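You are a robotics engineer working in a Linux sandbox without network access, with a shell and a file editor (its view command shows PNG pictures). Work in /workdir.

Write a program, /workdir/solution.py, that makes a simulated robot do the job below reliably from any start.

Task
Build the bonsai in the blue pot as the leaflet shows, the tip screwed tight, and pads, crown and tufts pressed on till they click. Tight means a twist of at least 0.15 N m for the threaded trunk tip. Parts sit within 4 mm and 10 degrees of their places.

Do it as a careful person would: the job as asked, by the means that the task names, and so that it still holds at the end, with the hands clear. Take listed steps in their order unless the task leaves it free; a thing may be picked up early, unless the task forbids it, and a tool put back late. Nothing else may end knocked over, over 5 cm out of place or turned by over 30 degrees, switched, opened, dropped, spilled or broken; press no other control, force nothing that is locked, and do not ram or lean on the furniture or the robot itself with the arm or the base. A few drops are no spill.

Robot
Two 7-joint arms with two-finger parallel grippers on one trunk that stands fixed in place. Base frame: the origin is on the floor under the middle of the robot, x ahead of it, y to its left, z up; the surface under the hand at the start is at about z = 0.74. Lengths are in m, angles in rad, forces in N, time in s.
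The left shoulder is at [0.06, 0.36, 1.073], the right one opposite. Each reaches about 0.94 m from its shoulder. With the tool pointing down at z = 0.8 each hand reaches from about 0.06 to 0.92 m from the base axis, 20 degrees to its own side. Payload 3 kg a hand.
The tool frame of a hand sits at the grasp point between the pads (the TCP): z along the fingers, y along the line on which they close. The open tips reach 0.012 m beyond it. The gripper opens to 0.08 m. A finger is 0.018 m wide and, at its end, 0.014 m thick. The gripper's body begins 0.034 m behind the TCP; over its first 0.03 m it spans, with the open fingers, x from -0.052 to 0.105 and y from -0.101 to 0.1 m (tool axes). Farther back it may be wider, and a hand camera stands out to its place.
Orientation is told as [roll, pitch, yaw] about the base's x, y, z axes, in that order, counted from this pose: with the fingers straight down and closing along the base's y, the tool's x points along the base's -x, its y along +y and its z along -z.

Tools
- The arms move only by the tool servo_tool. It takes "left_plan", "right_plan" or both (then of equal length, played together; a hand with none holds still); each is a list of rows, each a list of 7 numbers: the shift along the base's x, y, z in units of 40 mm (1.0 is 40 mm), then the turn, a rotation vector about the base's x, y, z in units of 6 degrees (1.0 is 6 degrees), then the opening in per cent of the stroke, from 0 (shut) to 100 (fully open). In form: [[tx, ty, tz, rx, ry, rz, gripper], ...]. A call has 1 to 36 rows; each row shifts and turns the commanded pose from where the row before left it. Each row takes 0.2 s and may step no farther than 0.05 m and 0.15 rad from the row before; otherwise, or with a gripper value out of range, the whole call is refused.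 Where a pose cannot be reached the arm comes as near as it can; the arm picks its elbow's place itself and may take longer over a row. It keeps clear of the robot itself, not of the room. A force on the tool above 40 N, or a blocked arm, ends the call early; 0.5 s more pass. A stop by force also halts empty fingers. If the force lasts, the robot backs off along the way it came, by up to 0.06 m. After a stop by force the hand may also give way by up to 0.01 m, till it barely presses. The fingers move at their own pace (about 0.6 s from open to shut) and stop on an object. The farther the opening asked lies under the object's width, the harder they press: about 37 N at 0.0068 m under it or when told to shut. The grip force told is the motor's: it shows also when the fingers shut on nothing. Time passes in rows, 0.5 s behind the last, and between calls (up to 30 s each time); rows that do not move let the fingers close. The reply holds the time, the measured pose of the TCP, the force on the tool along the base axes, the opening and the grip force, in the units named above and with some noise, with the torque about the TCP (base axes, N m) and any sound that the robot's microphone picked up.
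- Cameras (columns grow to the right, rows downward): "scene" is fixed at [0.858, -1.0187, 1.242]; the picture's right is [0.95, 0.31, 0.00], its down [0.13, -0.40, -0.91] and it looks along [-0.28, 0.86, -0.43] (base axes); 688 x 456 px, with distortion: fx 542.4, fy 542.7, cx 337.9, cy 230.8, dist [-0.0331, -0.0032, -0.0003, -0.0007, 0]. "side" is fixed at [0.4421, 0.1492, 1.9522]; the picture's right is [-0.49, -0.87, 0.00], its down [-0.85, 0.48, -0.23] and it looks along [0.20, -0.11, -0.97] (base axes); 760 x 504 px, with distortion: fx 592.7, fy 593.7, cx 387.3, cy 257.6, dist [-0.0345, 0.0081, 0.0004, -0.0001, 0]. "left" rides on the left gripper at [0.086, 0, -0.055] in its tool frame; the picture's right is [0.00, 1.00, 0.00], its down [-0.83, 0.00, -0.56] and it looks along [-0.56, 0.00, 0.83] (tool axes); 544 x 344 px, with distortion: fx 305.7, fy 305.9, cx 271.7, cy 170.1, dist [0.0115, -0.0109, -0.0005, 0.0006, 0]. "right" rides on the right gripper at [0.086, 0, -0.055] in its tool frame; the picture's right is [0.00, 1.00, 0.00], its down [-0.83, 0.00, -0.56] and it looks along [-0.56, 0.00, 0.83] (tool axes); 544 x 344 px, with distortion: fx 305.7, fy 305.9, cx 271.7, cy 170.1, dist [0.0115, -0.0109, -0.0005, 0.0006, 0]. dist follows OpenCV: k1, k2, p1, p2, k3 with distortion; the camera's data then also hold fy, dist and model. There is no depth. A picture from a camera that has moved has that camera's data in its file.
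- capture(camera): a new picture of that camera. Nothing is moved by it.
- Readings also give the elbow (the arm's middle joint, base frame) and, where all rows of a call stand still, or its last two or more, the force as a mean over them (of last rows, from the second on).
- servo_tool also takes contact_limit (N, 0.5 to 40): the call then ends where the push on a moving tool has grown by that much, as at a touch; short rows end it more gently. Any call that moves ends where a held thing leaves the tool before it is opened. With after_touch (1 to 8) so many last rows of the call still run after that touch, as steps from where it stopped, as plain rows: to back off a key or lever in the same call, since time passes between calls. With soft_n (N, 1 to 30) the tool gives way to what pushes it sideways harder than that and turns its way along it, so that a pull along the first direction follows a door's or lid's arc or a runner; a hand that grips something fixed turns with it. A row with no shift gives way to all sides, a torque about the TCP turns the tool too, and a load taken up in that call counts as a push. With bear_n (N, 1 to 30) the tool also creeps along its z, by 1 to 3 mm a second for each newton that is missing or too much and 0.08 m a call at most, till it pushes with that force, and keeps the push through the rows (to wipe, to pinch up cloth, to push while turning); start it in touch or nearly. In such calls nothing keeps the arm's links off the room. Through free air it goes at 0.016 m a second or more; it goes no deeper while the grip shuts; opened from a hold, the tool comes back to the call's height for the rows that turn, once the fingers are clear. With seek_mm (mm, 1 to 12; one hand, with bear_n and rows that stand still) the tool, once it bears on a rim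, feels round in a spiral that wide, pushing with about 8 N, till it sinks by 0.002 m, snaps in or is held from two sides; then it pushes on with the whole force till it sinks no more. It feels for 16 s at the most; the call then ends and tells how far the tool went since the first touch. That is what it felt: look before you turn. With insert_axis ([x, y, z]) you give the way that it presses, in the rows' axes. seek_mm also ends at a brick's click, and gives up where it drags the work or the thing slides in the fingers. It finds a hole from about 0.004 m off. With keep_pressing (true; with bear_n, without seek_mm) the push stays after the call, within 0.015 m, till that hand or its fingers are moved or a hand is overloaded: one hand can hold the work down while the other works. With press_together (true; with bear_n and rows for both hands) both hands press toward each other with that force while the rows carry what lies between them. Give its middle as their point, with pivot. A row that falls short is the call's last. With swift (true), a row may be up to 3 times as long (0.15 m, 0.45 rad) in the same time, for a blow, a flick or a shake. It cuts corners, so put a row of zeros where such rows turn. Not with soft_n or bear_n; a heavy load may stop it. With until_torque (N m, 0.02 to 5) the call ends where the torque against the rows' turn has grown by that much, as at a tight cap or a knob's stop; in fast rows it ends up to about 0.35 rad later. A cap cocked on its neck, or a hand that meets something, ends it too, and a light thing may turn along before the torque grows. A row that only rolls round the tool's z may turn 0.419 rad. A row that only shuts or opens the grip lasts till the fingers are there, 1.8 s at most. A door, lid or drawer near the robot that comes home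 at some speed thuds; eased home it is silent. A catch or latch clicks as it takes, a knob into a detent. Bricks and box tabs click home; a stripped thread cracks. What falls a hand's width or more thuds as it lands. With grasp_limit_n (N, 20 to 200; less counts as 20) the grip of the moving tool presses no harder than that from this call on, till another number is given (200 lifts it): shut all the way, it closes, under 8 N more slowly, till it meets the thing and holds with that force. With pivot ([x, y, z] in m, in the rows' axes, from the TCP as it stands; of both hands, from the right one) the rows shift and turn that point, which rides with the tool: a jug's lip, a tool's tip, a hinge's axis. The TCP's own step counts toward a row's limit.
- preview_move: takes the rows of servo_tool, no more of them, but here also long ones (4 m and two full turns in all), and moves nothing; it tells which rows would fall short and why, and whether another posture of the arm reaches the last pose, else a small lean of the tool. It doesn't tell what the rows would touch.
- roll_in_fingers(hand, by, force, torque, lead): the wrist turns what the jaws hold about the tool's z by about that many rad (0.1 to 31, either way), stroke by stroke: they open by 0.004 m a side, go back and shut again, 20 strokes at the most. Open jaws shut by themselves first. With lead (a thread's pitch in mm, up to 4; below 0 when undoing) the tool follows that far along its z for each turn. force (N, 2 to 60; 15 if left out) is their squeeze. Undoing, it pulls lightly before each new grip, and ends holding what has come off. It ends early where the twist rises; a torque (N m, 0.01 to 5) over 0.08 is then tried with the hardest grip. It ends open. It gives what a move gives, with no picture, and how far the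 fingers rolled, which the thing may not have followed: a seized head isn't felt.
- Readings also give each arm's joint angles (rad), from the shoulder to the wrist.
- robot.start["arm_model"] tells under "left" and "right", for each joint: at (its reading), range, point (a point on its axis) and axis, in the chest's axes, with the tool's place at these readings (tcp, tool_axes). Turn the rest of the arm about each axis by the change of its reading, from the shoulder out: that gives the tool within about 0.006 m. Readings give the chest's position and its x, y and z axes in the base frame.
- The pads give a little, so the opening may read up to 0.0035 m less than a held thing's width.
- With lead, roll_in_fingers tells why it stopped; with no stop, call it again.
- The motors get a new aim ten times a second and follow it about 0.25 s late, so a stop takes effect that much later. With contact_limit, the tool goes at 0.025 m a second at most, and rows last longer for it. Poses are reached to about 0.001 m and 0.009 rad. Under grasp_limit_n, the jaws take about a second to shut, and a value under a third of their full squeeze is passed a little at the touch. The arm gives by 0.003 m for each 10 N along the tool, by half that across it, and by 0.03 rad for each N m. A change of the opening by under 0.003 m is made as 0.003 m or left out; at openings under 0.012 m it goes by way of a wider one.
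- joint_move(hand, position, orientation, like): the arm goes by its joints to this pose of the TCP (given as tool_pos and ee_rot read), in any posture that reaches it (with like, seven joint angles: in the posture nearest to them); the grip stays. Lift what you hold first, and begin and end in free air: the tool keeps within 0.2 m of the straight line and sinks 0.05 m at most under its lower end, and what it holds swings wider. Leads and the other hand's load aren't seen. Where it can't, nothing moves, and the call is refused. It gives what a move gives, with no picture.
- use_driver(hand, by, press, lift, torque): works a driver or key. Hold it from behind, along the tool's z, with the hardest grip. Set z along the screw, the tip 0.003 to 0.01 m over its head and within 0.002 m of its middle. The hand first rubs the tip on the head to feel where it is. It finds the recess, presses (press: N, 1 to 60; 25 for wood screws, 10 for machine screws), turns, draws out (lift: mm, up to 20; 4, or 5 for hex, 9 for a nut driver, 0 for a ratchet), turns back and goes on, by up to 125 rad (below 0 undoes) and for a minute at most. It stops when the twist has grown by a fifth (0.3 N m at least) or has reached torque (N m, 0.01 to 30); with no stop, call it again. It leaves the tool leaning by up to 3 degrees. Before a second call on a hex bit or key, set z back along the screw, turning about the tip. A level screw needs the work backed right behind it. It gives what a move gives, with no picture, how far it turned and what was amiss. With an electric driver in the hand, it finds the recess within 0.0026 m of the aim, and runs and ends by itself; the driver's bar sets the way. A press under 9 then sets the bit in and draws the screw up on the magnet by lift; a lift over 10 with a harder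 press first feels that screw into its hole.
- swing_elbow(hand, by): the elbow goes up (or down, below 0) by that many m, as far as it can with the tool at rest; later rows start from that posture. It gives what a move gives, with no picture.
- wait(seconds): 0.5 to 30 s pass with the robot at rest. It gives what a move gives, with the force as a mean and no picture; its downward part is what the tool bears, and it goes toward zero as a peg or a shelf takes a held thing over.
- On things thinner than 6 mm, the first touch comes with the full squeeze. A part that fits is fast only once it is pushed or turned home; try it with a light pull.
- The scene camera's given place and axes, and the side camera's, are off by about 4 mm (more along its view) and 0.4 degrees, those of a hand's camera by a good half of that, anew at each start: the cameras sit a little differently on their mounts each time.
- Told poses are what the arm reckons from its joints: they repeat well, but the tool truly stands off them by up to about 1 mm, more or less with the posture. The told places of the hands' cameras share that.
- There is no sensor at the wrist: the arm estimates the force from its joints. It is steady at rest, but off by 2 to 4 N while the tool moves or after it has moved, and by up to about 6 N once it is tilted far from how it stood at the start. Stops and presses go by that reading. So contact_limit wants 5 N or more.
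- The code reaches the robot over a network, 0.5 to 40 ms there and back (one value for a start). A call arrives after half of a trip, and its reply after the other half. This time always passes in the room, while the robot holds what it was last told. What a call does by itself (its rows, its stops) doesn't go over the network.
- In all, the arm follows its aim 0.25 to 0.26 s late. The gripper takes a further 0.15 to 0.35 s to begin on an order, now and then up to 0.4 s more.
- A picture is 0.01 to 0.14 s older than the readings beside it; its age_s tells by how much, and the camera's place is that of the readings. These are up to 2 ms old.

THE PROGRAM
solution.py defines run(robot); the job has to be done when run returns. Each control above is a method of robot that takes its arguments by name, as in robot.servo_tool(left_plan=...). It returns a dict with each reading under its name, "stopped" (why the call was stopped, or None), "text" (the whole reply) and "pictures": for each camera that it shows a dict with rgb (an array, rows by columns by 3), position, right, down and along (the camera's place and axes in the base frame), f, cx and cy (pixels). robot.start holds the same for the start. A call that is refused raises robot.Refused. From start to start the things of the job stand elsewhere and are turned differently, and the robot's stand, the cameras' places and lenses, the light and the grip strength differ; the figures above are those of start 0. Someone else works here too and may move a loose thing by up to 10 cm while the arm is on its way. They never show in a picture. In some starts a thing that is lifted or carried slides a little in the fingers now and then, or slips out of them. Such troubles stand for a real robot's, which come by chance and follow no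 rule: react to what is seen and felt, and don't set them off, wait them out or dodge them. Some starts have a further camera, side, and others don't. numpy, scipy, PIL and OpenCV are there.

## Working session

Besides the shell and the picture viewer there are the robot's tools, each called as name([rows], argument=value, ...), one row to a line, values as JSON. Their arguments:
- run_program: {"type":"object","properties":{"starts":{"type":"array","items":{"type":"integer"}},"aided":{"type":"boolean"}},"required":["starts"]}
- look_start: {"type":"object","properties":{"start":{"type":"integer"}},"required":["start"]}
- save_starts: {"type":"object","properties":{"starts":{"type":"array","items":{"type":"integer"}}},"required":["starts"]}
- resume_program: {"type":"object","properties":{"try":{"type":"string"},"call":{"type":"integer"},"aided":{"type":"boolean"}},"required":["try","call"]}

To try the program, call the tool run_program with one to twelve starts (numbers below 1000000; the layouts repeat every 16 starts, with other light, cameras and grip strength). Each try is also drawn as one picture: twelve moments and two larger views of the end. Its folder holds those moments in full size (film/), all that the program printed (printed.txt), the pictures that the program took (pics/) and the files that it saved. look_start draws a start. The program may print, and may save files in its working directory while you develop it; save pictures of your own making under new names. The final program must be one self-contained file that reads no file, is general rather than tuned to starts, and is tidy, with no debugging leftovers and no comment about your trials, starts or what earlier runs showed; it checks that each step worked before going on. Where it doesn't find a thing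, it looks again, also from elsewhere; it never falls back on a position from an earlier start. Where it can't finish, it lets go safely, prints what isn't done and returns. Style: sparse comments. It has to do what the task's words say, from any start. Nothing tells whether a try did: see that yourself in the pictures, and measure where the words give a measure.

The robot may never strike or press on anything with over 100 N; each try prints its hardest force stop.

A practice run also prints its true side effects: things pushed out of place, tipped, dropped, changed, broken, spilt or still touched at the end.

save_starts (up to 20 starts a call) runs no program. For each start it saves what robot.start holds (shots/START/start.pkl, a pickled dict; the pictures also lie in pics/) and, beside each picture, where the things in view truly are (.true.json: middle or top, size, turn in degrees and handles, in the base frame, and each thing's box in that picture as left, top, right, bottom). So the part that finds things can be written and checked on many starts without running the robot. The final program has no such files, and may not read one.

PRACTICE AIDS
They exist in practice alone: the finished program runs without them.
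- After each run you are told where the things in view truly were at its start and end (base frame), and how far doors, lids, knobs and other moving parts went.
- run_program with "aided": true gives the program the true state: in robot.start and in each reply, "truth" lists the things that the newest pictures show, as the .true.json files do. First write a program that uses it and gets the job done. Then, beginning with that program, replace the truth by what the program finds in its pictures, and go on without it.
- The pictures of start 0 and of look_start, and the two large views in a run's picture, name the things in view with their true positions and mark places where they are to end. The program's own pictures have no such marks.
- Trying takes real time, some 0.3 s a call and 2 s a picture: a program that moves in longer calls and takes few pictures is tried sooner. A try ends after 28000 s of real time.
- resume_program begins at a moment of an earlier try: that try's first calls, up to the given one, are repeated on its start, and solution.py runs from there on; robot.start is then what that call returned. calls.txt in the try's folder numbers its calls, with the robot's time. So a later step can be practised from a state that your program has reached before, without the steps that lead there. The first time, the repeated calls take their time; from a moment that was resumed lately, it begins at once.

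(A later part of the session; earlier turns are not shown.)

```bash
cd /workdir && cat tmp/p1.py tmp/p3.py tmp/p5.py tmp/c4.py tmp/c6.py tmp/viz.py tmp/mont.py tmp/off.py tmp/truth.py; ls runs shots
```

```text
from off import *
g=src('a_base','b_models','c_view','d_arm','e_hand','f_find','g_bench','h_plan'); globals().update(g)
RUNS={0:'019_start0',3:'021_start3',7:'021_start7',15:'023_start63',**{s%16:f'022_start{s}' for s in (49,50,52,53,54,56,57,58,59,60,61,62)}}
def load(run):
    d,start=pickle.load(open(glob.glob(f'/workdir/runs/{run}*/bench.pkl')[-1],'rb'))
    b=Bench(); b.__dict__.update(d); b.loose=[Part(*p) for p in d['loose'] if not(p[0]=='tuft' and p[1][1,3]>.55)]
    b.fixtures=np.zeros((0,4)); b.map_obstacles()
    start['pictures']=pickle.load(open('/workdir/shots/0/start.pkl','rb'))['pictures']
    class R: pass
    R.start=start; rd=dict(start)
    return b,[Hand(R,n,rd) for n in HANDS]
from p1 import *
import time
def pick(b,hands,part,rough):
    balls=b.balls(b.loose); starts=equivalents(part.kind,part.T)
    if part.kind in SECTIONS: balls=np.vstack([balls,placed(part.T,twig_balls(part.kind))])
    for cost,hold in sorted(holds(part.kind,rough),key=lambda e:e[0]):
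        c=min(h.rate(starts@inverse(hold),width_of(part.kind)+PLAY_TO_PICK,balls,b.floor,.11).min() for h in hands)
        if c<9: return round(float(cost),2),round(float(c),2)
def seat(b,hands,steps,i):
    s=steps[i]; balls=b.balls(b.loose,steps[:i])
    for cost,hold in sorted(holds(s.kind),key=lambda e:e[0]):
        drop=drop_of(hold,s.entry) if s.kind in SECTIONS else 0
        c=min(h.rate(pose(None,UP*drop)@equivalents(s.kind,b.pot@s.seat)@inverse(hold),width_of(s.kind)+PLAY_TO_LEAVE,balls,b.floor,.11+s.entry-drop).min() for h in hands)
        if c<9: return round(float(cost),2),round(float(c),2)
if __name__=='__main__':
  for L in map(int,sys.argv[1:]):
    t=time.time(); b,hands=load(RUNS[L]); steps=leaflet_steps()
    out=[(p.kind,(p.T[:2,3]*1e3).round().tolist(),r) for p in b.loose for r in [pick(b,hands,p,True)] if r is None or r[0]>.8]
    seats=[(i,s.kind,r) for i,s in enumerate(steps) for r in [seat(b,hands,steps,i)] if r is None or r[0]>.8]
    print(L,f'{time.time()-t:.0f}s picks',out,'seats',seats,flush=True)
from p3 import *
ims=[]
for L in range(16):
    b,hands=load(RUNS[L]); im=np.full((450,800,3),255,np.uint8); k=500
    P=lambda p:(int(400-p[1]*k),int(450-(p[0]-0.2)*k))
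    cv2.rectangle(im,P(b.table[0]),P(b.table[1]),(200,200,200),1)
    for s in (1,-1):
        for r in (.8,.88): cv2.circle(im,P((.06,s*.36)),int(r*k),(220,220,160),1)
    B=b.balls(); 
    for p in B[np.argsort(B[:,2])]:
        h=np.clip((p[2]-.74)/.1,0,1); cv2.circle(im,P(p),max(1,int(p[3]*k)),(int(200-200*h),int(180-100*h),int(60+190*h)),-1)
    for p in b.loose: cv2.putText(im,p.kind[:3]+str(round(np.degrees(tilt_of(p.T))) or ''),P(p.T[:3,3]),0,.4,(0,0,0),1)
    cv2.putText(im,str(L),(5,20),0,.7,(0,0,0),2); ims.append(im[:,80:720])
mont([ims[i] for i in (0,3,4,5,7,8,11,12,13,14,15,2)],3)
from off import *
from viz import overlay
g=src('a_base','b_models','c_view'); globals().update(g)
def views(run):
    D=pickle.load(open(glob.glob(f'/workdir/runs/{run}*/dev.pkl')[-1],'rb')); P=pics(run); V={}
    for n,(h,meta,mount,gain,tool,width,load) in D['views'].items():
        V[n]=(h,dict(meta),mount,gain,tool,width,load)
    P=P[len(P)-len(V):]
    def get(n):
        h,meta,*rest=V[n]; meta['rgb']=cv2.imread(P[n-1])[:,:,::-1]; return View(meta,*rest)
    return get,D['fits']
if __name__=='__main__':
  get,fits=views('029')
  tag,ns,pts,pieces,start,T=fits[-1]
  m=Model.__new__(Model); m.points,m.pieces=pts.astype(float),pieces
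  ims=[]
  for n in ns:
    v=get(n); c=apply(T,[0,0,.025])
    ims+=[overlay(g,v,m,T,None,80,6,c),overlay(g,v,m,shifted(T,[1,0,0]),None,80,6,c)]
  get,fits=views('024')
  for tag,ns,pts,pieces,start,T in fits:
    if tag in('part','hold') and ns[-1] in(78,79):
      m.points,m.pieces=pts.astype(float),pieces
      for n in ns:
        v=get(n)
        if tag=='hold': v=v.from_tool()
        ims.append(overlay(g,v,m,T,None,120,4))
  v=get(81); m=MODELS['tip']; T=pose(None,[.6251,-.1805,.7411+.1875+.006]); ims.append(overlay(g,v,m,T,None,120,4))
  mont(ims,4)
from c4 import *
g2=src('a_base','b_models','c_view','d_arm','e_hand','f_find','g_bench'); globals().update(g2); g=g2
def fmodel(p,width):
    a,c,b,y1,y2=p; pieces=[]; w=width/2/MM
    for s in (-1,1):
        pieces+=[(BARK,box(a,a,s*(w+1),s*(w+y1),-b,c)),(BARK,box(-a,a,s*(w+1),s*(w+y2),-b,-b)),(BLANK,box(-10,10,s*(w-2),s*(w+2.5),-9,11))]
    return Model(pieces)
RUNS=['021_start3','021_start7','023_start63','024','020']+[f'022_start{s}' for s in (49,50,52,53,54,56,58,59,60,61,62)]
def setup(run):
    D=pickle.load(open(glob.glob(f'/workdir/runs/{run}*/dev.pkl')[-1],'rb'))['views']; get,_=views(run)
    for l in open(glob.glob(f'/workdir/runs/{run}*/log.txt')[-1]):
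        if 'mounts' in l: m=[x*1e-3 for x in eval(l.split('mounts')[1],{'array':np.array})]; L=l; break
    import re
    x=[float(v) for v in re.search(r'pot \[([^\]]*)\]',L).group(1).split()]; hd=float(re.search(r'h(-?[\d.]+)',L).group(1))
    T=pose(yawed(np.radians(hd)),np.array(x)*1e-3)
    vs=[]
    for n in range(1,21):
        if n not in D: continue
        v=get(n); v.__class__=View; v.mount=m[HANDS.index(D[n][0])]
        if n>12 or v.inside(v.project(T[:3,3]),30): vs.append(v)
    return dict(run=run,m=m,T=T,vs=vs,hid=[v.mask() for v in vs])
if __name__=='__main__':
  R=[setup(r) for r in RUNS]; PM=Bench().pot_model()
  p=np.array([8.75,9.2,6,9.5,8.3])
  for reach in (8,8,6,5,4,3,3,2,2):
    n=5+20*len(R); H=np.zeros((n,n)); G=np.zeros(n); H[:5,:5]=np.diag([10.,.1,.1,.1,.1]); fr=[]
    for k,r in enumerate(R):
        Js=[];ms=[];ws=[]
        for v,h in zip(r['vs'],r['hid']):
            e=edge_equations(v,PM,r['T'],h,min(reach,3),r['m'])
            if e: Js.append(np.c_[np.zeros((len(e[0]),5)),e[0]]); ms.append(e[1]); ws.append((e[2]/e[3])**2/(1+(e[1]/np.maximum(e[3],.75))**2)/4)
            t=v.from_tool(); M=fmodel(p,v.width); e=edge_equations(t,M,np.eye(4),None,reach,r['m'])
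            a,b,bl,nn,mat=outline(t,M,np.eye(4))
            def at(q):
                P=fmodel(q,v.width).points; return t.project(P[a]+(P[b]-P[a])*bl[:,None])
            Jp=np.stack([((at(p+d)-at(p))*nn).sum(1)/.01 for d in np.eye(5)*.01],1)
            J=e[0].copy(); J[:,:6]=0
            Js.append(np.c_[Jp,J]); ms.append(e[1]); ws.append((e[2]/.7)**2/(1+(e[1]/max(.7,reach/3))**2)/4); fr.append(np.abs(e[1][e[2]>.2]))
        J,m,w=map(np.concatenate,(Js,ms,ws)); idx=np.r_[:5,5+20*k:25+20*k]
        pr=np.r_[np.zeros(5),doubt(.005,.0003,.001,.05)**-2.,MOUNT_SPREAD**-2,MOUNT_SPREAD**-2]
        off=np.r_[np.zeros(7),r['T'][2,3]-.74,difference(r['T'],pose(yawed(heading(r['T'][:3,0]))))[3:5],0,*r['m'][0],*r['m'][1]]
        H[np.ix_(idx,idx)]+=(J.T*w)@J+np.diag(pr); G[idx]+=(J.T*w)@m+pr*off
    s=-np.linalg.solve(H,G); p=p+s[:5]
    for k,r in enumerate(R):
        d=s[5+20*k:25+20*k]; r['T']=nudged(r['T'],d[:6]); r['m'][0]+=d[6:13]; r['m'][1]+=d[13:]
    print(reach,p,np.median(np.concatenate(fr)),flush=True)
  for r in R: print(r['run'],r['T'][:3,3]*1e3,r['m'][0]*1e3,r['m'][1]*1e3)
  A=np.array([m for r in R for m in r['m']])*1e3; print(A.mean(0),A.std(0))
  ims=[overlay(g,v,fmodel(p,v.width),np.eye(4),None,90,3,[0.002,s*(v.width/2+.005),0.003]) for r in R[:7] for v in (r['vs'][0].from_tool(),r['vs'][-1].from_tool()) for s in (-1,1)]
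  mont(ims,7)
import numpy as np,cv2
def overlay(g,view,model,T,hidden=None,size=110,k=3,centre=None):
    o=g['outline'](view,model,T,hidden,1.5)
    c=view.project(g['apply'](T,(model.points.min(0)+model.points.max(0))/2) if centre is None else centre)
    x0,y0=(int(v) for v in np.round(np.clip(c-size/2,-size,1000)))
    im=cv2.copyMakeBorder(np.uint8(np.clip(view.rgb[...,::-1],0,255)),size,1200,size,1200,0)[y0+size:y0+2*size,x0+size:x0+2*size]
    im=cv2.resize(im,None,fx=k,fy=k,interpolation=cv2.INTER_CUBIC)
    if o is not None:
        a,b,bl,n,m=o; uv=view.project(g['apply'](T,model.points[a]+(model.points[b]-model.points[a])*bl[:,None]))
        for p in (uv-[x0,y0]+.5)*k-.5:
            if 0<=p[0]<size*k-1 and 0<=p[1]<size*k-1: im[int(p[1]+.5),int(p[0]+.5)]=(255,255,0)
    return im
import cv2,numpy as np,glob,sys,os
def mont(ims,cols,out='/workdir/tmp/a.png',labels=None):
    h=max(i.shape[0] for i in ims);w=max(i.shape[1] for i in ims)
    rows=(len(ims)+cols-1)//cols
    o=np.zeros((rows*h,cols*w,3),np.uint8)
    for k,i in enumerate(ims):
        i=i.copy()
        if labels: cv2.putText(i,str(labels[k]),(3,14),0,0.5,(255,255,0),1)
        o[k//cols*h:k//cols*h+i.shape[0],k%cols*w:k%cols*w+i.shape[1]]=i
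    cv2.imwrite(out,o)
if __name__=='__main__':
    d=sys.argv[1]; a,b=int(sys.argv[2]),int(sys.argv[3]); cols=int(sys.argv[4]); k=float(sys.argv[5]) if len(sys.argv)>5 else 1
    f=[x for x in sorted(glob.glob(d+'/pics/*.png')) if '000_' not in x][a:b]
    ims=[cv2.imread(x) for x in f]
    if len(sys.argv)>6:
        x0,y0,x1,y1=map(int,sys.argv[6].split(',')); ims=[i[y0:y1,x0:x1] for i in ims]
    ims=[cv2.resize(i,None,fx=k,fy=k,interpolation=cv2.INTER_CUBIC if k>1 else cv2.INTER_AREA) for i in ims]
    mont(ims,cols,labels=[os.path.basename(x)[:-4] for x in f])
# offline helpers
import sys,glob,json,pickle,os
import numpy as np,cv2
from scipy.optimize import least_squares
np.set_printoptions(precision=2,suppress=True,linewidth=190)
def src(*names):
    g={}
    for n in names: exec(compile(open('/workdir/src/'+n+'.py').read(),n,'exec'),g)
    return g
def loadpic(path):
    c=json.load(open(path.replace('.png','.json')))
    c['rgb']=cv2.imread(path)[:,:,::-1].copy(); return c
def pics(run,cam=''):
    return [x for x in sorted(glob.glob(f'/workdir/runs/{run}*/pics/*{cam}.png'),key=lambda p:int(os.path.basename(p).split('_')[0])) if '/000_' not in x]
from mont import mont
def survey(g,s):
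    f=glob.glob(f'/workdir/runs/*_start{s}/views.pkl')[-1]
    m={h:(np.zeros(7),np.ones(3)) for h in ('left','right')}
    return [(h,g['View'](p,*m[h],t,w)) for h,p,t,w in pickle.load(open(f,'rb'))]
import json,glob,sys
def truth(s):
    T={}
    for f in glob.glob(f'/workdir/shots/{s}/pics/*.true.json'):
        for t in json.load(open(f))['things']:
            T[(t['name'],tuple(t['centre']))]=t
    return sorted(T.values(),key=lambda t:t['name'])
if __name__=='__main__':
    names=set()
    for s in range(16):
        T=truth(s)
        for t in T: names.add(t['name'])
        print(s,[(t['name'].split()[0],*t['centre'][:2],t['yaw'],t['tilt']) for t in T if 'trunk' in t['name'] or 'pot' in t['name']])
    print(names)
    seen=set()
    for s in range(16):
        for t in truth(s):
            k=(t['name'],tuple(t['size']))
            if k not in seen: seen.add(k); print(s,{a:b for a,b in t.items() if a!='box'})
runs:
002_start0
003_start0
004_start0
005_start0
006_start0
007_start6
008_start0
009_start0
010_start0
011_start0
012_start0
013_start0
014_start0
015_start0
016_start0
017_start32
017_start33
017_start34
017_start35
017_start36
017_start37
017_start38
017_start39
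018_start0
019_start0
020_start7
021_start3
021_start7
022_start49
022_start50
022_start52
022_start53
022_start54
022_start56
022_start57
022_start58
022_start59
022_start60
022_start61
022_start62
023_start63
024_start1
025_start1
026_start1
027_start1
028_start1
029_start1

shots:
0
1
10
11
12
13
14
15
2
3
4
5
6
7
8
9
```

```bash
cd /workdir/tmp && python3 p5.py; cat ../runs/024_start1/log.txt | cut -c1-220 | head -120
```

```text
[92|10] pot [ 607.5 -198.1  741.1] z[0.0, -0.0, 1.0] h-111.8 mounts [array([  0.6,   0.7,  -2.9,  -0.8,  10.2,   0.6, -12.4]), array([2.8, 0.1, 2.6, 0.2, 1.4, 1.9, 1.7])]
[92|10] loose [('crown', 745, -403, 0), ('pad', 418, -638, 0), ('pad', 628, -533, 0), ('pad', 308, -625, 0), ('pad', 375, -500, 0), ('pad', 440, -325, 0), ('pad', 365, -405, 0), ('pad', 468, -408, 0), ('pad', 398, -180, 
[92|26] == large rock
[92|26] plan large rock right cost 0.26 lean -15 c 9.5 drop 0 from [457.4 -63.8 762.5] z[-0.23, -0.11, -0.97] h-154.3 to [ 552.1 -246.7  800. ] z[-0.25, -0.06, -0.97] h-167.0
[123|27]    part [21] [0.1 0.2 0. ]mm [0. 0. 0.]deg share 0.66 n67
[125|27]    part [21, 22] [0.1 0.  0. ]mm [ 0. -0. -0.]deg share 0.70 n168
[135|27]   took large rock w 0.0335 hold vs plan [ 0.2 -0.1 -0.6]mm [ 0.2 -0.  -0.3]deg
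[139|27]    hold [23] [-0.4 -0.4 -0.1]mm [-0.1  0.1 -0. ]deg share 1.00 n56
[139|27]    seat [23] [-0.1  0.2  0. ]mm [ 0. -0.  0.]deg share 0.98 n554
[140|27]    seat [23, 24] [-0.  -0.2  0.2]mm [ 0.1 -0.  -0. ]deg share 0.98 n1115
[142|27]     right stopped: stopped in row 7 (right hand): the force on the tool changed by as muc | heard None F [-0.1, 0.3, 1.5] []
[144|27]   lowered to -0.5 (asked -3) off [-0.4 -0.3 -0.5]mm [-0.   0.1  0.3]deg F [-0.1, 0.3, 1.5] w 0.0335
[147|27] == medium rock
[147|33] plan medium rock left cost 1.38 lean 15 c 4.6 drop 0 from [ 292.4 -323.8  763.4] z[-0.23, -0.12, -0.97] h27.7 to [ 605.4 -276.   801. ] z[0.09, -0.24, -0.97] h110.0
[166|34]    part [25] [ 0.7 -0.9  0.1]mm [-0. -0. -0.]deg share 0.82 n66
[169|34]    part [25, 26] [0.2 0.2 0.3]mm [-0. -0. -0.]deg share 0.87 n156
[176|34]   took medium rock w 0.026 hold vs plan [-0.  -0.   0.3]mm [ 0.  -0.1 -0.1]deg
[180|34]    hold [27] [ 0.1 -0.9  0.1]mm [-0.  0.  0.]deg share 1.00 n74
[180|34]    seat [27] [ 0.3 -1.2 -0.7]mm [ 0.1 -0.   0.2]deg share 0.85 n458
[181|34]    seat [27, 28] [ 0.3 -0.1 -0.6]mm [ 0.1 -0.1 -0.1]deg share 0.86 n980
[184|34]     left stopped: stopped in row 3 (left hand): the force on the tool changed by as much | heard None F [-0.7, -4.3, 0.3] []
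[185|34]   lowered to 9.4 (asked -3) off [-0.7  1.4  9.4]mm [ 0.9  0.2 -0.3]deg F [-0.7, -4.3, 0.3] w 0.026
[187|34]   pressed 10 seek 0 off [ 0.8 -0.4  7.1]mm [ 0.1 -0.1 -0. ]deg F [0.4, -2.6, 7.3] w 0.026
[204|34]   pressed 10 seek 3 off [1.8 2.9 7.2]mm [-0.8 -0.3 -0.9]deg F [-5.1, 0.0, 10.5] w 0.026
[220|34]   pressed 10 seek 5 off [12.2  6.7  6.4]mm [-1.  -0.3  0.2]deg F [-3.1, 4.9, 7.5] w 0.026
!!! medium rock: the medium rock did not find its hollow
[242|35]     travel left [-0.1  0.3 -0.1]mm [ 0.1 -0.1  0.2]deg ik [-0.14, -0.38, -0.01, 2.4, -0.06, 1.51, -0.13] real [0.69, -0.53, -0.74, 2.39, -0.31, 1.57, 0.17]
[244|35]     travel left [ 0.5 -0.2 -0.5]mm [-0.  -0.1 -0.1]deg ik [-0.1, 0.11, -0.0, 1.86, -0.03, 1.49, -0.1] real [0.74, 0.17, -0.89, 1.86, 0.08, 1.48, -0.19]
[246|35]     travel left [0.5 0.2 0.3]mm [-0.1  0.  -0. ]deg ik [-0.11, -0.06, -0.01, 2.18, 0.03, 0.82, -0.13] real [0.76, -0.09, -0.86, 2.17, -0.07, 0.82, -0.06]
[258|35]     travel left [-0.4 -0.2  0.5]mm [-0.1 -0.1 -0. ]deg ik [-0.38, -0.84, -0.04, 2.77, -0.03, 1.21, -0.39] real [0.43, -1.11, -0.69, 2.73, -0.61, 1.44, 0.17]
[272|40] pot [ 610.2 -186.7  741.4] z[0.0, -0.0, 1.0] h-106.1 mounts [array([  0.6,   0.7,  -2.9,  -0.8,  10.2,   0.6, -12.4]), array([2.8, 0.1, 2.6, 0.2, 1.4, 1.9, 1.7])]
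[272|40] loose [('crown', 748, -403, 0), ('pad', 418, -638, 0), ('pad', 308, -625, 0), ('pad', 628, -533, 0), ('pad', 375, -500, 0), ('pad', 440, -325, 0), ('pad', 468, -408, 0), ('pad', 365, -405, 0), ('pad', 398, -180,
[272|54] == medium rock
[272|57] plan medium rock right cost 0.48 lean -0 c 7.0 drop 0 from [345.5 -42.5 761.1] z[-0.0, 0.0, -1.0] h-149.6 to [ 616.5 -265.7  798.8] z[-0.0, 0.0, -1.0] h-102.5
[297|57]    part [41] [-1.  -1.7 -0. ]mm [ 0. -0. -0.]deg share 0.86 n59
[298|57]    part [41, 42] [1.4 0.8 0.3]mm [0. 0. 0.]deg share 0.82 n145
[307|57]   took medium rock w 0.0273 hold vs plan [ 0.3 -0.2  0.2]mm [-0.1 -0.1  0.1]deg
[312|58]    hold [43] [-0.7  0.6 -0.4]mm [0.1 0.4 0. ]deg share 1.00 n62
[312|58]    seat [43] [-0.2 -0.1  0.1]mm [ 0. -0.  0.]deg share 0.98 n533
[315|58]    seat [43, 44] [ 0.1 -0.   0.2]mm [ 0. -0.  0.]deg share 0.94 n1017
[317|58]     right stopped: stopped in row 7 (right hand): the force on the tool changed by as muc | heard None F [-0.1, -0.1, 1.0] []
[319|58]   lowered to -0.5 (asked -3) off [ 0.1 -0.6 -0.5]mm [ 0.1 -0.1  0. ]deg F [-0.1, -0.1, 1.0] w 0.0273
[322|58] == small rock
[322|62] plan small rock left cost 0.69 lean -0 c 4.5 drop 0 from [409.7 -93.1 761.5] z[-0.0, 0.0, -1.0] h130.7 to [ 595.4 -107.7  799.1] z[-0.0, 0.0, -1.0] h110.0
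[336|62]    part [45] [0.3 0.  0. ]mm [0. 0. 0.]deg share 0.71 n45
[338|62]    part [45, 46] [ 0.4 -0.2  0.1]mm [0. 0. 0.]deg share 0.85 n110
[346|62]   took small rock w 0.0192 hold vs plan [-0.   0.1 -0.1]mm [0.  0.1 0. ]deg
[348|62]    hold [47] [ 0.1 -0.6  0. ]mm [-0. -0.  0.]deg share 1.00 n44
[348|62]    seat [47] [ 0.9 -0.1 -0.1]mm [ 0. -0.  0.]deg share 0.95 n520
[350|62]    seat [47, 48] [ 0.1 -0.2 -0.1]mm [ 0. -0. -0.]deg share 0.95 n1043
[354|62]   lowered to -0.4 (asked -3) off [ 0.3 -0.2 -0.4]mm [-0.1 -0.1  0.2]deg F [-1.9, -0.1, 5.6] w 0.0192
[358|62] == tuft
[358|63] plan tuft left cost 0.49 lean -0 c 4.5 drop 0 from [ 367.5 -255.   757.6] z[0.0, 0.0, -1.0] h40.0 to [ 566.1 -199.1  803.9] z[0.0, 0.0, -1.0] h50.0
[363|63]    part [49] [ 2.4 -0.  -0. ]mm [-0.  0. -0.]deg share 0.98 n56
[366|63]    part [49, 50] [ 0.  -0.1 -0. ]mm [ 0. -0. -0.]deg share 0.98 n133
[374|63]   took tuft w 0.0257 hold vs plan [ 0.1  0.4 -0.1]mm [ 0.1 -0.1 -0.2]deg
[377|63]    hold [51] [ 0.2 -0.3 -0. ]mm [-0. -0.  0.]deg share 0.93 n57
[377|63]    seat [51] [-0.6  0.3 -0.1]mm [-0.  -0.   0.1]deg share 0.80 n651
[379|64]    seat [51, 52] [-0.2 -0.1 -0.3]mm [-0.  -0.1 -0. ]deg share 0.80 n1423
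[382|64]     left stopped: stopped in row 6 (left hand): the force on the tool changed by as much | heard None F [0.8, -0.3, -0.5] []
[383|64]   lowered to 7.8 (asked -2) off [ 0.3 -0.3  7.8]mm [ 0.  -0.  -0.2]deg F [0.8, -0.3, -0.5] w 0.0257
[383|64]     left stopped: stopped in row 3 (left hand): it sank and bears again, or is held from | heard snap F [0.6, -1.4, 1.7] [(' first touch', [0.0009, 0.001, -0.0079])]
[386|64]   pressed 19 seek 4 off [ 1.5  0.7 -0.3]mm [ 0.  -0.1 -0.2]deg F [0.6, -1.4, 1.7] w 0.0257
[389|64] == tuft
[389|64] plan tuft left cost 0.49 lean -0 c 4.5 drop 0 from [ 315.  -102.5  757.6] z[0.0, 0.0, -1.0] h180.0 to [ 581.8 -141.3  803.9] z[0.0, 0.0, -1.0] h100.0
[396|65]    part [53] [ 1.1 -1.5 -0. ]mm [0. 0. 0.]deg share 0.98 n56
[397|65]    part [53, 54] [ 0.1  0.  -0. ]mm [0. 0. 0.]deg share 0.98 n133
[406|65]   took tuft w 0.026 hold vs plan [0.1 0.1 0.1]mm [ 0.3  0.3 -0.1]deg
[410|65]    hold [55] [ 0.7 -0.3  0.2]mm [ 0.  -0.1 -0. ]deg share 0.98 n57
[410|65]    seat [55] [ 0.5 -0.1 -0.1]mm [ 0. -0. -0.]deg share 0.95 n586
[413|65]    seat [55, 56] [ 0.1 -0.2 -0.2]mm [ 0. -0. -0.]deg share 0.94 n1208
[414|65]     left stopped: stopped in row 6 (left hand): the force on the tool changed by as much | heard None F [0.1, -0.3, -1.5] []
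[416|65]   lowered to 7.1 (asked -2) off [-0.2  0.6  7.1]mm [ 0.1 -0.1 -0.2]deg F [0.1, -0.3, -1.5] w 0.026
[416|65]     left stopped: stopped in row 3 (left hand): it sank and bears again, or is held from | heard snap F [-0.9, 0.0, 0.0] [(' first touch', [-0.0022, 0.0014, -0.0015])]
[423|65]   pressed 19 seek 4 off [-1.8  2.2 -0.6]mm [-0.5 -0.4 -0.1]deg F [-0.9, 0.0, 0.0] w 0.0257
[426|65] == red section
[426|65] plan red right cost 1.51 lean -41 c 9.5 drop 42 from [438.1 139.1 765.8] z[-0.65, 0.07, -0.76] h174.1 to [ 629.6 -180.3  814.5] z[-0.18, -0.63, -0.75] h-106.1
[439|66]    part [57] [ 0.1 -0.2  0.2]mm [ 0.3  0.3 -1.2]deg share 0.76 n227
[440|66]    part [57, 58] [0.2 0.1 0.4]mm [-0.1 -0.  -0. ]deg share 0.80 n494
[448|66]   took red w 0.0391 hold vs plan [-0.5  0.1  0.1]mm [-0.1  0.1  0.1]deg
[453|66]    hold [59] [ 0.1  0.  -1.1]mm [ 0.3  0.5 -0.2]deg share 0.79 n154
[453|66]    seat [59] [-4.5  1.9 -0. ]mm [ 0.  -0.   1.5]deg share 1.00 n231
[454|66]    seat [59, 60] [0.1 0.1 0.1]mm [ 0.  -0.   0.1]deg share 0.99 n513
[462|66]   lowered to 43.0 (asked 42) off [ 0.1  0.1 43. ]mm [0.1 0.3 0.2]deg F [-0.1, 3.4, 1.4] w 0.0391
[467|66] == yellow section
[467|67] plan yellow right cost 1.25 lean -41 c 7.0 drop 16 from [451.7 237.  769.2] z[-0.61, 0.25, -0.75] h158.7 to [ 622.1 -184.7  842.4] z[0.27, 0.6, -0.75] h65.5
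[472|67]    part [61] [ 0.5 -0.7 -0.5]mm [-0.6 -0.6  0. ]deg share 0.74 n227
[474|67]    part [61, 62] [-0.2 -0.1 -0.3]mm [ 0.1 -0.1  0. ]deg share 0.80 n487
[484|67]   took yellow w 0.0357 hold vs plan [-0.6  0.2  0.3]mm [ 0.2  0.1 -0.3]deg
[489|67]    hold [63] [-0.4 -0.8 -1.1]mm [0.  0.2 0.2]deg share 0.97 n146
[489|67]    seat [63] [-0.  -0.1 -0.2]mm [-0.  -0.   0.3]deg share 0.71 n332
[491|67]    seat [63, 64] [ 0.   0.1 -0.3]mm [-0. -0.  0.]deg share 0.73 n716
[492|67]     right stopped: stopped in row 5 (right hand): the force on the tool changed by as muc | heard None F [2.6, -2.7, -1.1] []
[494|67]   lowered to 101.8 (asked 16) off [ -0.2  -0.1 101.8]mm [0.  0.  0.2]deg F [2.6, -2.7, -1.1] w 0.0357
[507|67]   pressed 9 seek 3 off [-0.3 -0.3 21.6]mm [0.  0.  0.2]deg F [2.2, -3.3, 1.3] w 0.0357
[508|67]   lowered to 16.2 (asked 16) off [ 0.4 -0.2 16.2]mm [-0. -0.  0.]deg F [2.5, -2.9, 1.4] w 0.0357
[512|67] == blue section
[512|68] plan blue right cost 1.10 lean -0 c 9.5 drop 47 from [322.7  42.6 757.5] z[-0.04, 0.02, -1.0] h19.7 to [ 624.5 -184.5  867.1] z[0.0, 0.0, -1.0] h15.9
[524|68]    part [65] [-0.2 -0.5  1.5]mm [-0.9  1.1  0.3]deg share 0.99 n341
[527|68]    part [65, 66] [-0.1  0.2  0. ]mm [ 0.2  0.4 -0.1]deg share 0.98 n872
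[537|68]   took blue w 0.0325 hold vs plan [-0.3  0.1  0.4]mm [-0.1 -0.1  0. ]deg
[542|68]    hold [67] [ 0.9 -0.3 -0.6]mm [ 0.   0.7 -0.1]deg share 0.92 n551
[542|68]    seat [67] [-0.7 -0.3 -0.2]mm [-0.  -0.  -0.1]deg share 0.76 n429
[543|68]    seat [67, 68] [ 0.1  0.1 -0.1]mm [-0. -0.  0.]deg share 0.74 n1025
[548|68]   lowered to 48.2 (asked 47) off [ 0.8  0.2 48.2]mm [-0.  -0.  -0.1]deg F [3.4, 1.1, 3.3] w 0.0325
[552|68] == white section
[552|71] plan white right cost 1.11 lean -41 c 9.5 drop 0 from [636.1 224.8 766.5] z[0.62, -0.23, -0.75] h-21.6 to [ 625.7 -182.7  892.5] z[-0.29, 0.59, -0.75] h115.8
[559|71]    part [69] [-0.1 -0.3  1. ]mm [ 0.1  1.  -0.2]deg share 0.90 n218
[561|71]    part [69, 70] [-0.   0.3 -0.2]mm [ 0.2  0.3 -0. ]deg share 0.88 n531
[570|71]   took white w 0.0301 hold vs plan [-0.4  0.1  0.1]mm [-0.   0.1 -0.2]deg
[581|72]    hold [71] [0.7 0.1 0.7]mm [-0.2  0.2 -0.8]deg share 0.92 n314
[581|72]    seat [71] [ 0.5  0.  -0.2]mm [-0.  -0.  -0.1]deg share 0.73 n313
[583|72]    seat [71, 72] [-0.1  0.  -0.2]mm [-0. -0.  0.]deg share 0.73 n739
[589|72]   lowered to 1.8 (asked -2) off [0.6 0.4 1.8]mm [ 0.1 -0.1  0. ]deg F [-0.7, -2.4, 7.5] w 0.0301
[593|72] == orange section
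[593|74] plan orange right cost 0.40 lean -15 c 9.5 drop 0 from [504.8 330.3 759.2] z[0.21, 0.16, -0.96] h37.5 to [ 624.4 -179.6  919.1] z[-0.06, -0.25, -0.97] h-104.2
[606|74]    part [73] [ 0.5 -0.7 -1.4]mm [-0.3  0.8 -0.1]deg share 0.99 n203
[609|74]    part [73, 74] [0.1 0.1 0.2]mm [ 0.   0.1 -0. ]deg share 0.99 n503
[619|74]   took orange w 0.0273 hold vs plan [-0.3  0.5  0.3]mm [-0.2  0.   0.3]deg
[624|74]    hold [75] [ 2.1 -0.6 -0.7]mm [-0.9 -0.4 -0.1]deg share 0.89 n291
```

View /workdir/tmp/a.png

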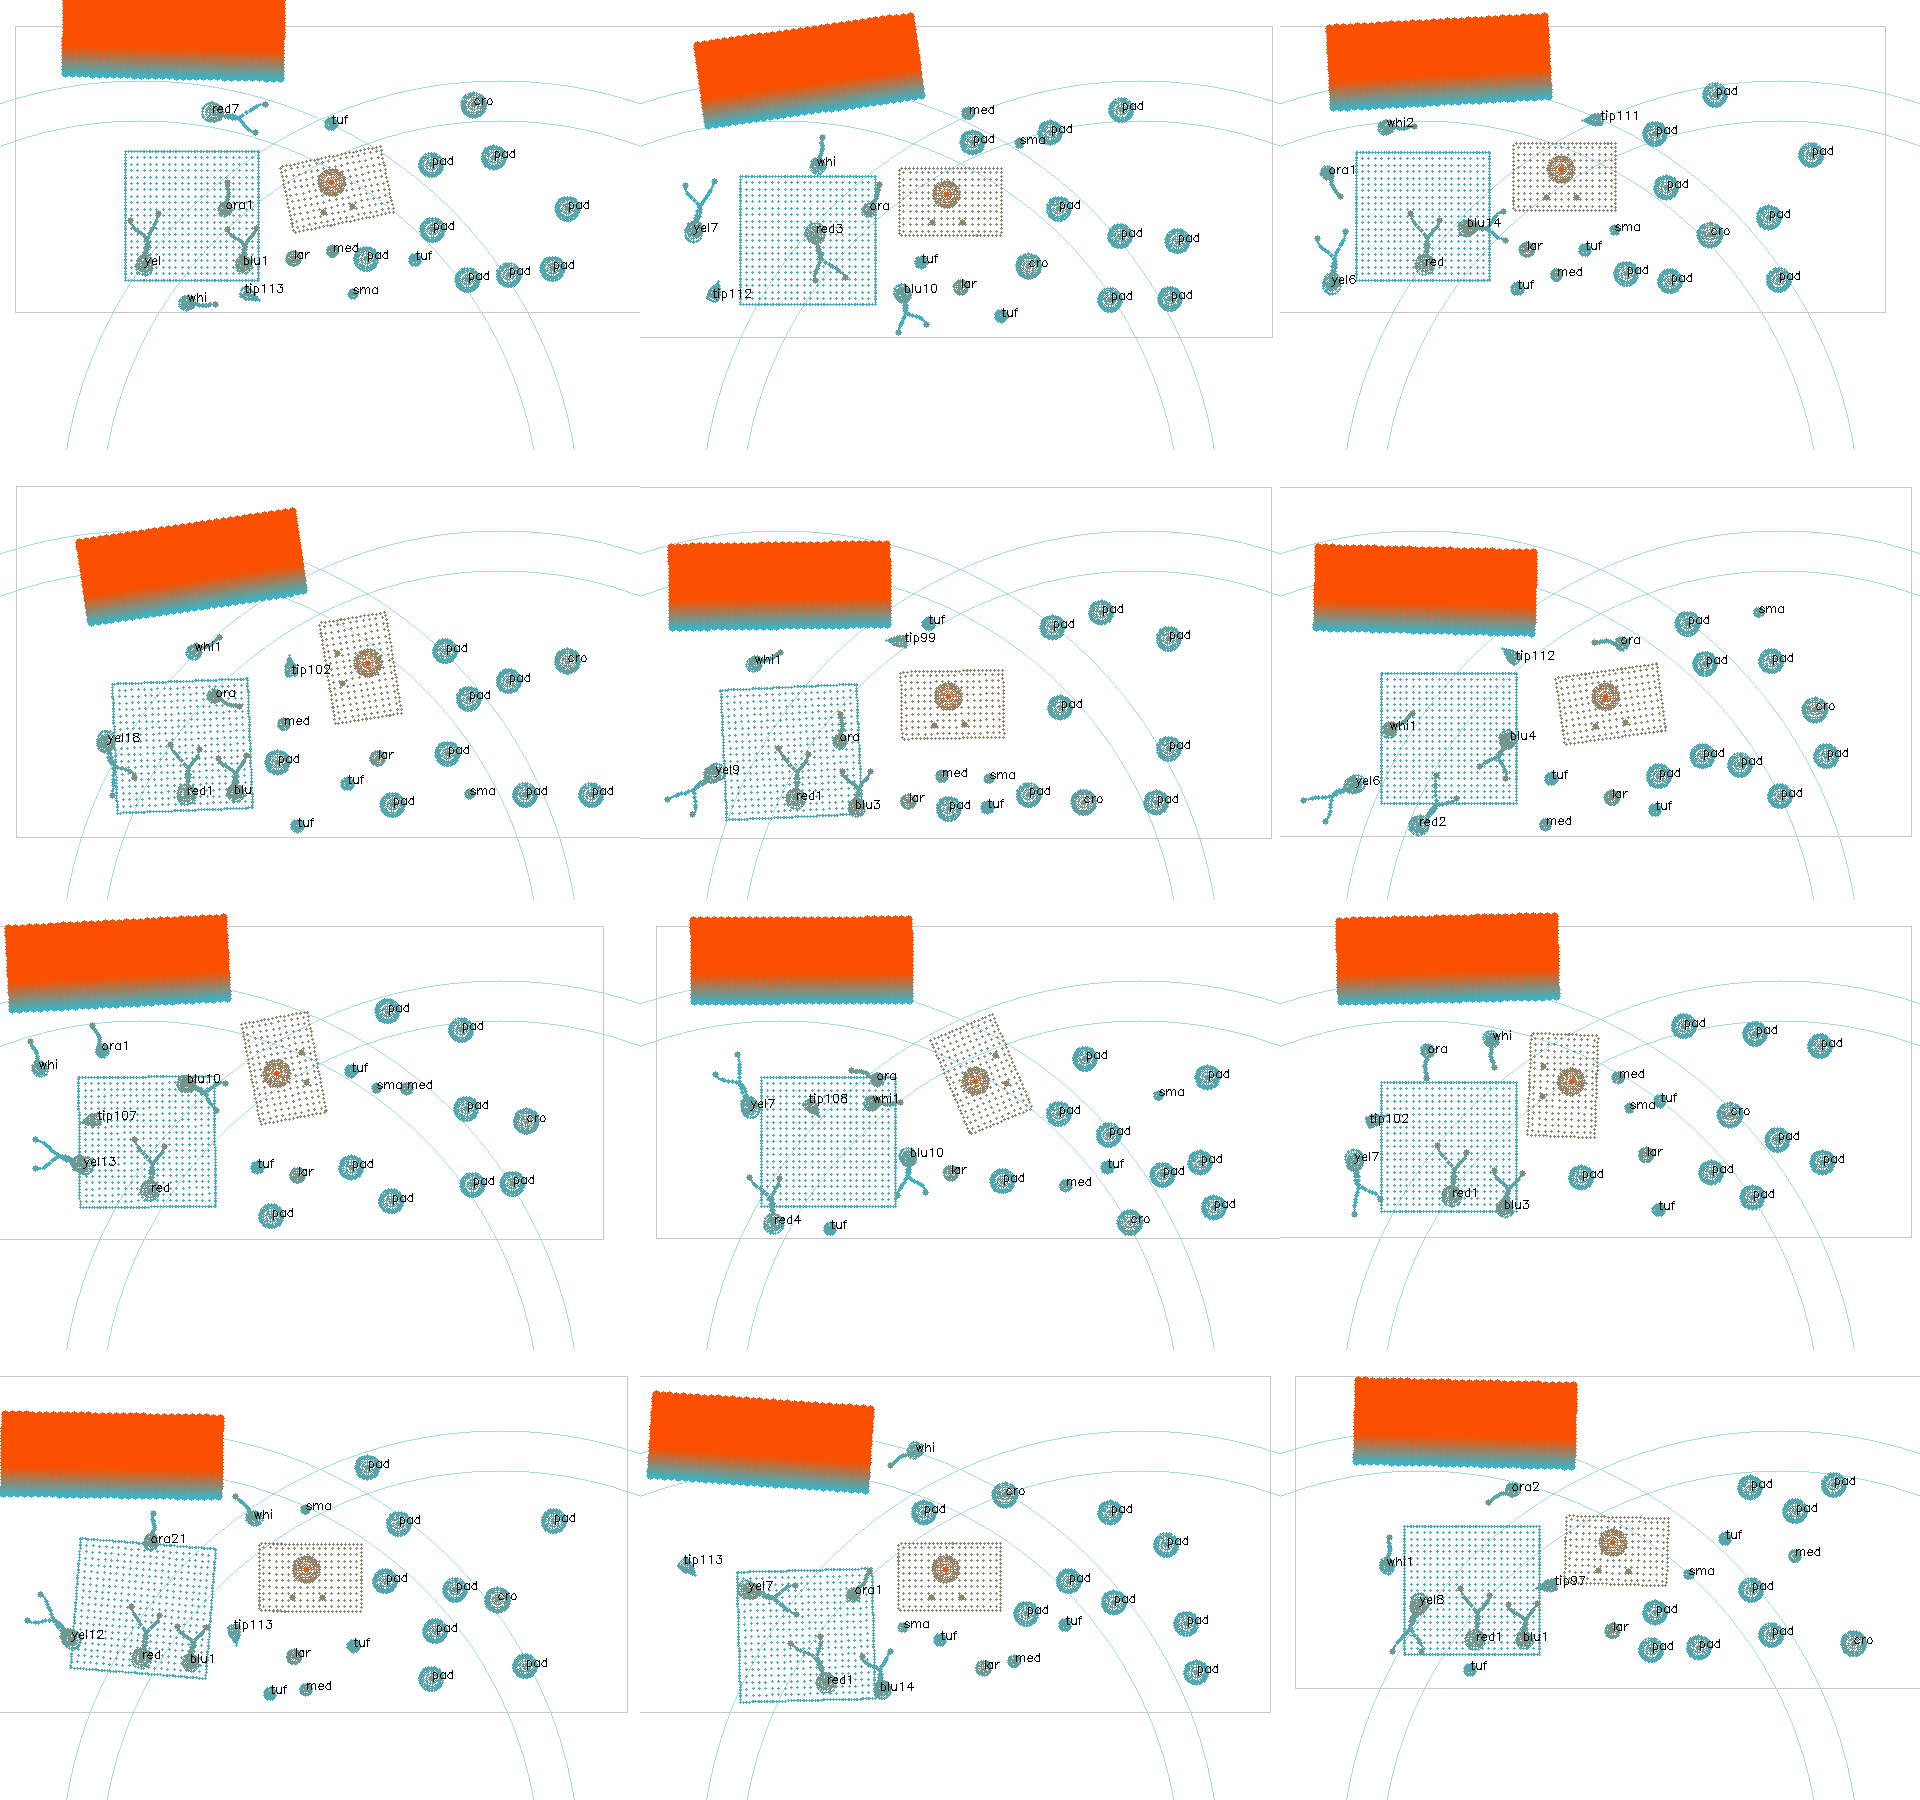

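```bash
cd /workdir && sed -n 121,150p runs/024_start1/log.txt | cut -c1-230; for r in 027 028; do echo == $r; cat runs/${r}_start1/printed.txt | cut -c1-260 | head -24; done; tail -32 runs/029_start1/log.txt | cut -c1-220
```

```text
[624|74]    seat [75] [0.3 0.5 0.1]mm [-0.   0.   0.3]deg share 0.67 n752
[627|75]    seat [75, 76] [ 0.  -0.1  0.2]mm [-0.1  0.1 -0.1]deg share 0.69 n1588
[629|75]     right stopped: stopped in row 14 (right hand): the force on the tool changed by as mu | heard None F [0.6, 0.9, 2.7] []
[633|75]   lowered to 1.8 (asked -2) off [ 0.1 -1.   1.8]mm [ 0.1 -0.  -0.3]deg F [0.6, 0.9, 2.7] w 0.027
[636|75] == tip
[636|76] plan tip left cost 0.82 lean 45 c 9.5 drop 0 from [583.4 103.5 767.2] z[0.24, -0.75, -0.62] h-72.6 to [ 625.1 -179.5  940.4] z[-0.35, -0.61, -0.71] h60.0
[647|76]    part [77] [-0.2  0.9 -2.4]mm [2.2 0.8 1.6]deg share 0.96 n83
[650|76]    part [77, 78] [ 0.3 -0.  -2.4]mm [1.9 0.5 0.1]deg share 0.96 n192
[660|76]   took tip w 0.0248 hold vs plan [-0.4 -1.   1. ]mm [-0.  -0.3 -0. ]deg
[669|77]    hold [79] [-0.2 -0.5 -0.1]mm [-0.  -0.2  0. ]deg share 1.00 n39
[669|77]    seat [79] [ 0.4 -0.5  0. ]mm [0.  0.  0.2]deg share 0.93 n54
[671|77]    seat [79, 80] [-0.2  0.2  0.7]mm [ 0.  -0.   0.8]deg share 0.80 n367
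[673|77]     left stopped: stopped in row 6 (left hand): the force on the tool changed by as much | heard None F [0.7, -0.3, 1.8] []
[675|77]   lowered to 4.1 (asked 3) off [-0.2  0.1  4.1]mm [-0.  0.  0.]deg F [0.7, -0.3, 1.8] w 0.0248
[685|77]     travel left [ 0.1 -0.4  0.3]mm [-0.2  0.1  0.1]deg ik [-0.38, -0.84, -0.04, 2.77, -0.03, 1.21, -0.39] real [1.87, 1.1, -2.45, 2.72, 0.61, 1.44, -1.0]
[689|77]    seat [81] [0.3 1.2 0.1]mm [-0.1  0.  -0.8]deg share 0.73 n744
[761|77]     right stopped: the twist at the wrist rose to the torque asked for | heard None F [0.6, 1.4, 1.4] [('ngers rolled', 10.961)]
[959|77]     right stopped: the twist at the wrist rose to the torque asked for | heard None F [1.9, 0.9, 1.2] [('ngers rolled', 4.765)]
[1135|77]     right stopped: the twist at the wrist rose to the torque asked for | heard None F [1.3, -0.2, 1.9] [('ngers rolled', 0.035)]
!!! tip: the tip did not get tight
[1192|81] pot [ 607.3 -185.5  741.7] z[-0.0, 0.0, 1.0] h-104.5 mounts [array([  0.6,   0.7,  -2.9,  -0.8,  10.2,   0.6, -12.4]), array([2.8, 0.1, 2.6, 0.2, 1.4, 1.9, 1.7])]
[1192|81] loose [('crown', 745, -403, 0), ('pad', 418, -638, 0), ('pad', 308, -625, 0), ('pad', 375, -500, 0), ('pad', 628, -533, 0), ('pad', 440, -325, 0), ('pad', 365, -405, 0), ('pad', 398, -180, 0), ('pad', 468, -408, 0)]
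[1192|86] == tip
!!! tip: no tip was found
!!! Not done: pad on the red section, pad on the red section, pad on the yellow section, pad on the yellow section, pad on the blue section, pad on the blue section, pad on the white section, pad on the orange section, crown on th
== 027
['glazed pot', 'large rock', 'medium rock', 'small rock', 'thickest trunk section', 'thick trunk section', 'medium trunk section', 'thin trunk section', 'thinnest trunk section', 'blossom tuft', 'blossom tuft', 'foliage pad', 'foliage pad', 'foliage pad', 'fol
715.9 0.9482 -104 1.1 0.07 0.0384 0.1 None None 6.301 3 [('glazed po', [0.607, -0.185, 0.839], -104.0, 0)]
744.6 0.9471 -105 1.1 0.08 0.0384 0.0 None None 6.301 3 [('glazed po', [0.607, -0.185, 0.839], -104.0, 0)]
773.3 0.946 -106 0.0 0.09 0.0387 0.1 None None 6.301 3 [('glazed po', [0.607, -0.185, 0.839], -104.0, 0)]
802.1 0.9449 -107 0.6 -0.01 0.0387 0.1 None None 6.301 3 [('glazed po', [0.607, -0.185, 0.839], -104.0, 0)]
845.3 0.9445 -108 0.4 0.04 0.0387 0.1 None None 6.301 5 [('glazed po', [0.607, -0.185, 0.839], -105.0, 0)]
886.7 0.9441 72 0.7 0.09 0.0387 0.0 None None 6.301 4 [('glazed po', [0.607, -0.185, 0.839], -105.0, 0)]
935.1 0.9442 -153 0.7 0.07 0.0387 0.1 the twist at the wrist rose to None 3.892 7 [('glazed po', [0.608, -0.185, 0.839], -105.0, 0)]
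937.2 0.9442 -153 0.5 0.11 0.0248 23.1 None None None None [('glazed po', [0.608, -0.185, 0.839], -105.0, 0)]
939.0 0.9441 -162 0.2 0.07 0.0248 23.0 None None None None [('glazed po', [0.608, -0.185, 0.839], -105.0, 0)]
940.8 0.9441 -171 0.3 0.08 0.0245 23.0 None None None None [('glazed po', [0.608, -0.185, 0.839], -105.0, 0)]
942.5 0.944 -180 1.2 0.16 0.0242 22.9 None None None None [('glazed po', [0.608, -0.185, 0.839], -105.0, 0)]
944.3 0.944 171 1.0 -0.02 0.0242 23.0 None None None None [('glazed po', [0.608, -0.185, 0.839], -105.0, 0)]
947.2 0.9444 -153 0.5 0.02 0.0384 0.1 None None None None [('glazed po', [0.608, -0.185, 0.839], -105.0, 0)]
948.4 0.9444 -153 0.7 0.14 0.0248 22.9 None None None None [('glazed po', [0.608, -0.185, 0.839], -105.0, 0)]
950.2 0.9443 -162 0.3 0.05 0.0248 23.3 None None None None [('glazed po', [0.608, -0.185, 0.839], -105.0, 0)]
952.0 0.9443 -171 1.2 0.14 0.0245 23.0 None None None None [('glazed po', [0.608, -0.185, 0.839], -105.0, 0)]
953.8 0.9442 180 1.5 0.1 0.0242 23.2 None None None None [('glazed po', [0.608, -0.185, 0.839], -105.0, 0)]
955.6 0.9442 171 2.4 0.07 0.0242 23.3 None None None None [('glazed po', [0.608, -0.185, 0.839], -105.0, 0)]
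958.5 0.9445 -153 1.2 0.01 0.0384 0.1 None None None None [('glazed po', [0.608, -0.185, 0.839], -105.0, 0)]
== 028
748.9 [0.6249, -0.1814, 0.9472] None 14.992 6 1.316
810.2 [0.6245, -0.1813, 0.945] None 11.537 6 0.353
831.4 48 0.5 [(0.08, None, 0.07, None), (0.12, None, 0.07, None), (0.16, None, 0.12, None), (0.2, None, 0.13, None)]
846.7 48 1.4 [(0.08, 8, 0.05, None), (0.12, None, 0.02, None), (0.16, None, 0.06, None), (0.2, None, -0.05, None)]
878.5 0 0.5 [(0.16, 3, -0.08, None), (0.2, 3, -0.03, None), (0.24, 9, 0.02, None), (0.28, 9, 0.07, None), (0.32, None, 0.08, None), (0.38, None, 0.01, None), (0.45, None, 0.14, None)]
906.9 0 1.4 [(0.16, 4, 0.11, None), (0.2, None, 0.16, None), (0.24, 2, -0.12, None), (0.28, 6, 0.05, None), (0.32, None, 0.25, None), (0.38, None, 0.1, None), (0.45, None, 0.17, None)]
16 [('glazed po', [0.607, -0.185, 0.839], -105.0, 0)]
16 [('glazed po', [0.607, -0.185, 0.839], -105.0, 0)]
16 [('glazed po', [0.607, -0.185, 0.839], -105.0, 0)]
16 [('glazed po', [0.607, -0.185, 0.839], -105.0, 0)]
16 [('glazed po', [0.607, -0.185, 0.839], -105.0, 0)]
16 [('glazed po', [0.607, -0.185, 0.839], -105.0, 0)]
[1091|25]     right stopped: stopped in row 8 (right hand): the force on the tool changed by as muc | heard None F [1.3, -0.3, 2.8] []
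[1094|25]   lowered to 1.7 (asked -2) off [0.5 0.1 1.7]mm [-0.1  0.   0.3]deg F [1.3, -0.3, 2.8] w 0.0484
[1094|25]     right stopped: None | heard snap F [-2.6, -0.6, 18.5] []
[1096|25]   pressed 19 seek 0 off [0.7 0.4 0.4]mm [ 0.1 -0.1  0.3]deg F [-2.6, -0.6, 18.5] w 0.0484
[1099|25] == pad on the orange section
[1099|25] plan pad right cost 0.80 lean -0 c 7.0 drop 0 from [ 307.5 -625.   755.1] z[0.0, 0.0, -1.0] h60.0 to [ 603.7 -230.1  944.6] z[-0.0, 0.0, -1.0] h-130.0
[1110|26]    part [29] [ 0.4 -1.9  0. ]mm [-0. -0. -0.]deg share 1.00 n104
[1113|26]    part [29, 30] [ 0.2  0.3 -0.2]mm [ 0. -0.  0.]deg share 0.99 n247
[1123|26]   took pad w 0.049 hold vs plan [ 0.4  0.1 -0.7]mm [-0.   0.2 -0.3]deg
[1129|26]    hold [31] [1.  0.  0.3]mm [-0.  -0.3 -0. ]deg share 0.95 n82
[1129|26]    seat [31] [-1.  -0.3 -0.2]mm [-0.  -0.  -0.5]deg share 0.61 n493
[1129|26]    seat [31] [-0.  -0.1 -0. ]mm [ 0. -0.  0.]deg share 0.53 n19
[1132|27]    seat [31, 32] [ 0.1 -0.  -0.1]mm [-0.   0.  -0.1]deg share 0.63 n1068
[1132|27]    seat [31, 32] [-0.2 -0.   0. ]mm [-0.  -0.   0.3]deg share 0.68 n50
[1135|27]   lowered to 1.2 (asked -2) off [0.4 0.  1.2]mm [-0.1 -0.2  0. ]deg F [1.5, 1.6, 9.1] w 0.049
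[1135|27]     right stopped: None | heard snap F [-2.4, -0.6, 19.9] []
[1137|27]   pressed 19 seek 0 off [ 0.6  0.1 -0. ]mm [ 0.  -0.3  0.2]deg F [-2.4, -0.6, 19.9] w 0.049
[1141|27] == crown on the tip
[1141|27] plan crown right cost 0.02 lean -0 c 9.5 drop 0 from [ 745.  -402.5  754.6] z[0.0, 0.0, -1.0] h180.0 to [ 623.  -182.1  972.1] z[-0.0, 0.0, -1.0] h-100.0
[1145|27]    part [33] [-2.3  0.2  0. ]mm [ 0.  0. -0.]deg share 0.88 n112
[1148|27]    part [33, 34] [-0.  -0.1  0.5]mm [ 0. -0.  0.]deg share 0.89 n267
[1156|27]   took crown w 0.0552 hold vs plan [-0.4 -0.  -0.1]mm [-0.  -0.  -0.1]deg
[1160|28]    hold [35] [ 0.5 -0.   0.1]mm [-0.  -0.3  0. ]deg share 0.99 n81
[1160|28]    seat [35] [-0.   0.4 -0.2]mm [-0. -0. -0.]deg share 0.84 n283
[1160|28]    seat [35] [ 0.1 -0.3 -0.1]mm [ 0.  0. -0.]deg share 0.32 n34
[1162|28]    seat [35, 36] [ 0.1  0.4 -0.3]mm [-0. -0. -0.]deg share 0.83 n604
[1162|28]    seat [35, 36] [ 0.1 -0.6 -0.3]mm [ 0.1  0.  -0. ]deg share 0.48 n54
[1164|28]     right stopped: stopped in row 5 (right hand): the force on the tool changed by as muc | heard None F [0.3, -0.4, 1.5] []
[1166|28]   lowered to 10.7 (asked -2) off [-0.4 -0.3 10.7]mm [-0.1 -0.4 -0.3]deg F [0.3, -0.4, 1.5] w 0.0552
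[1166|28]     right stopped: stopped in row 3 (right hand): it sank and bears again, or is held fro | heard snap F [0.3, 0.4, 2.1] [(' first touch', [0.0, -0.005, -0.0102])]
[1171|28]   pressed 19 seek 4 off [-0.2 -5.   0.4]mm [ 1.2 -0.3 -0.3]deg F [0.3, 0.4, 2.1] w 0.0549
!!! The bonsai is built.
```

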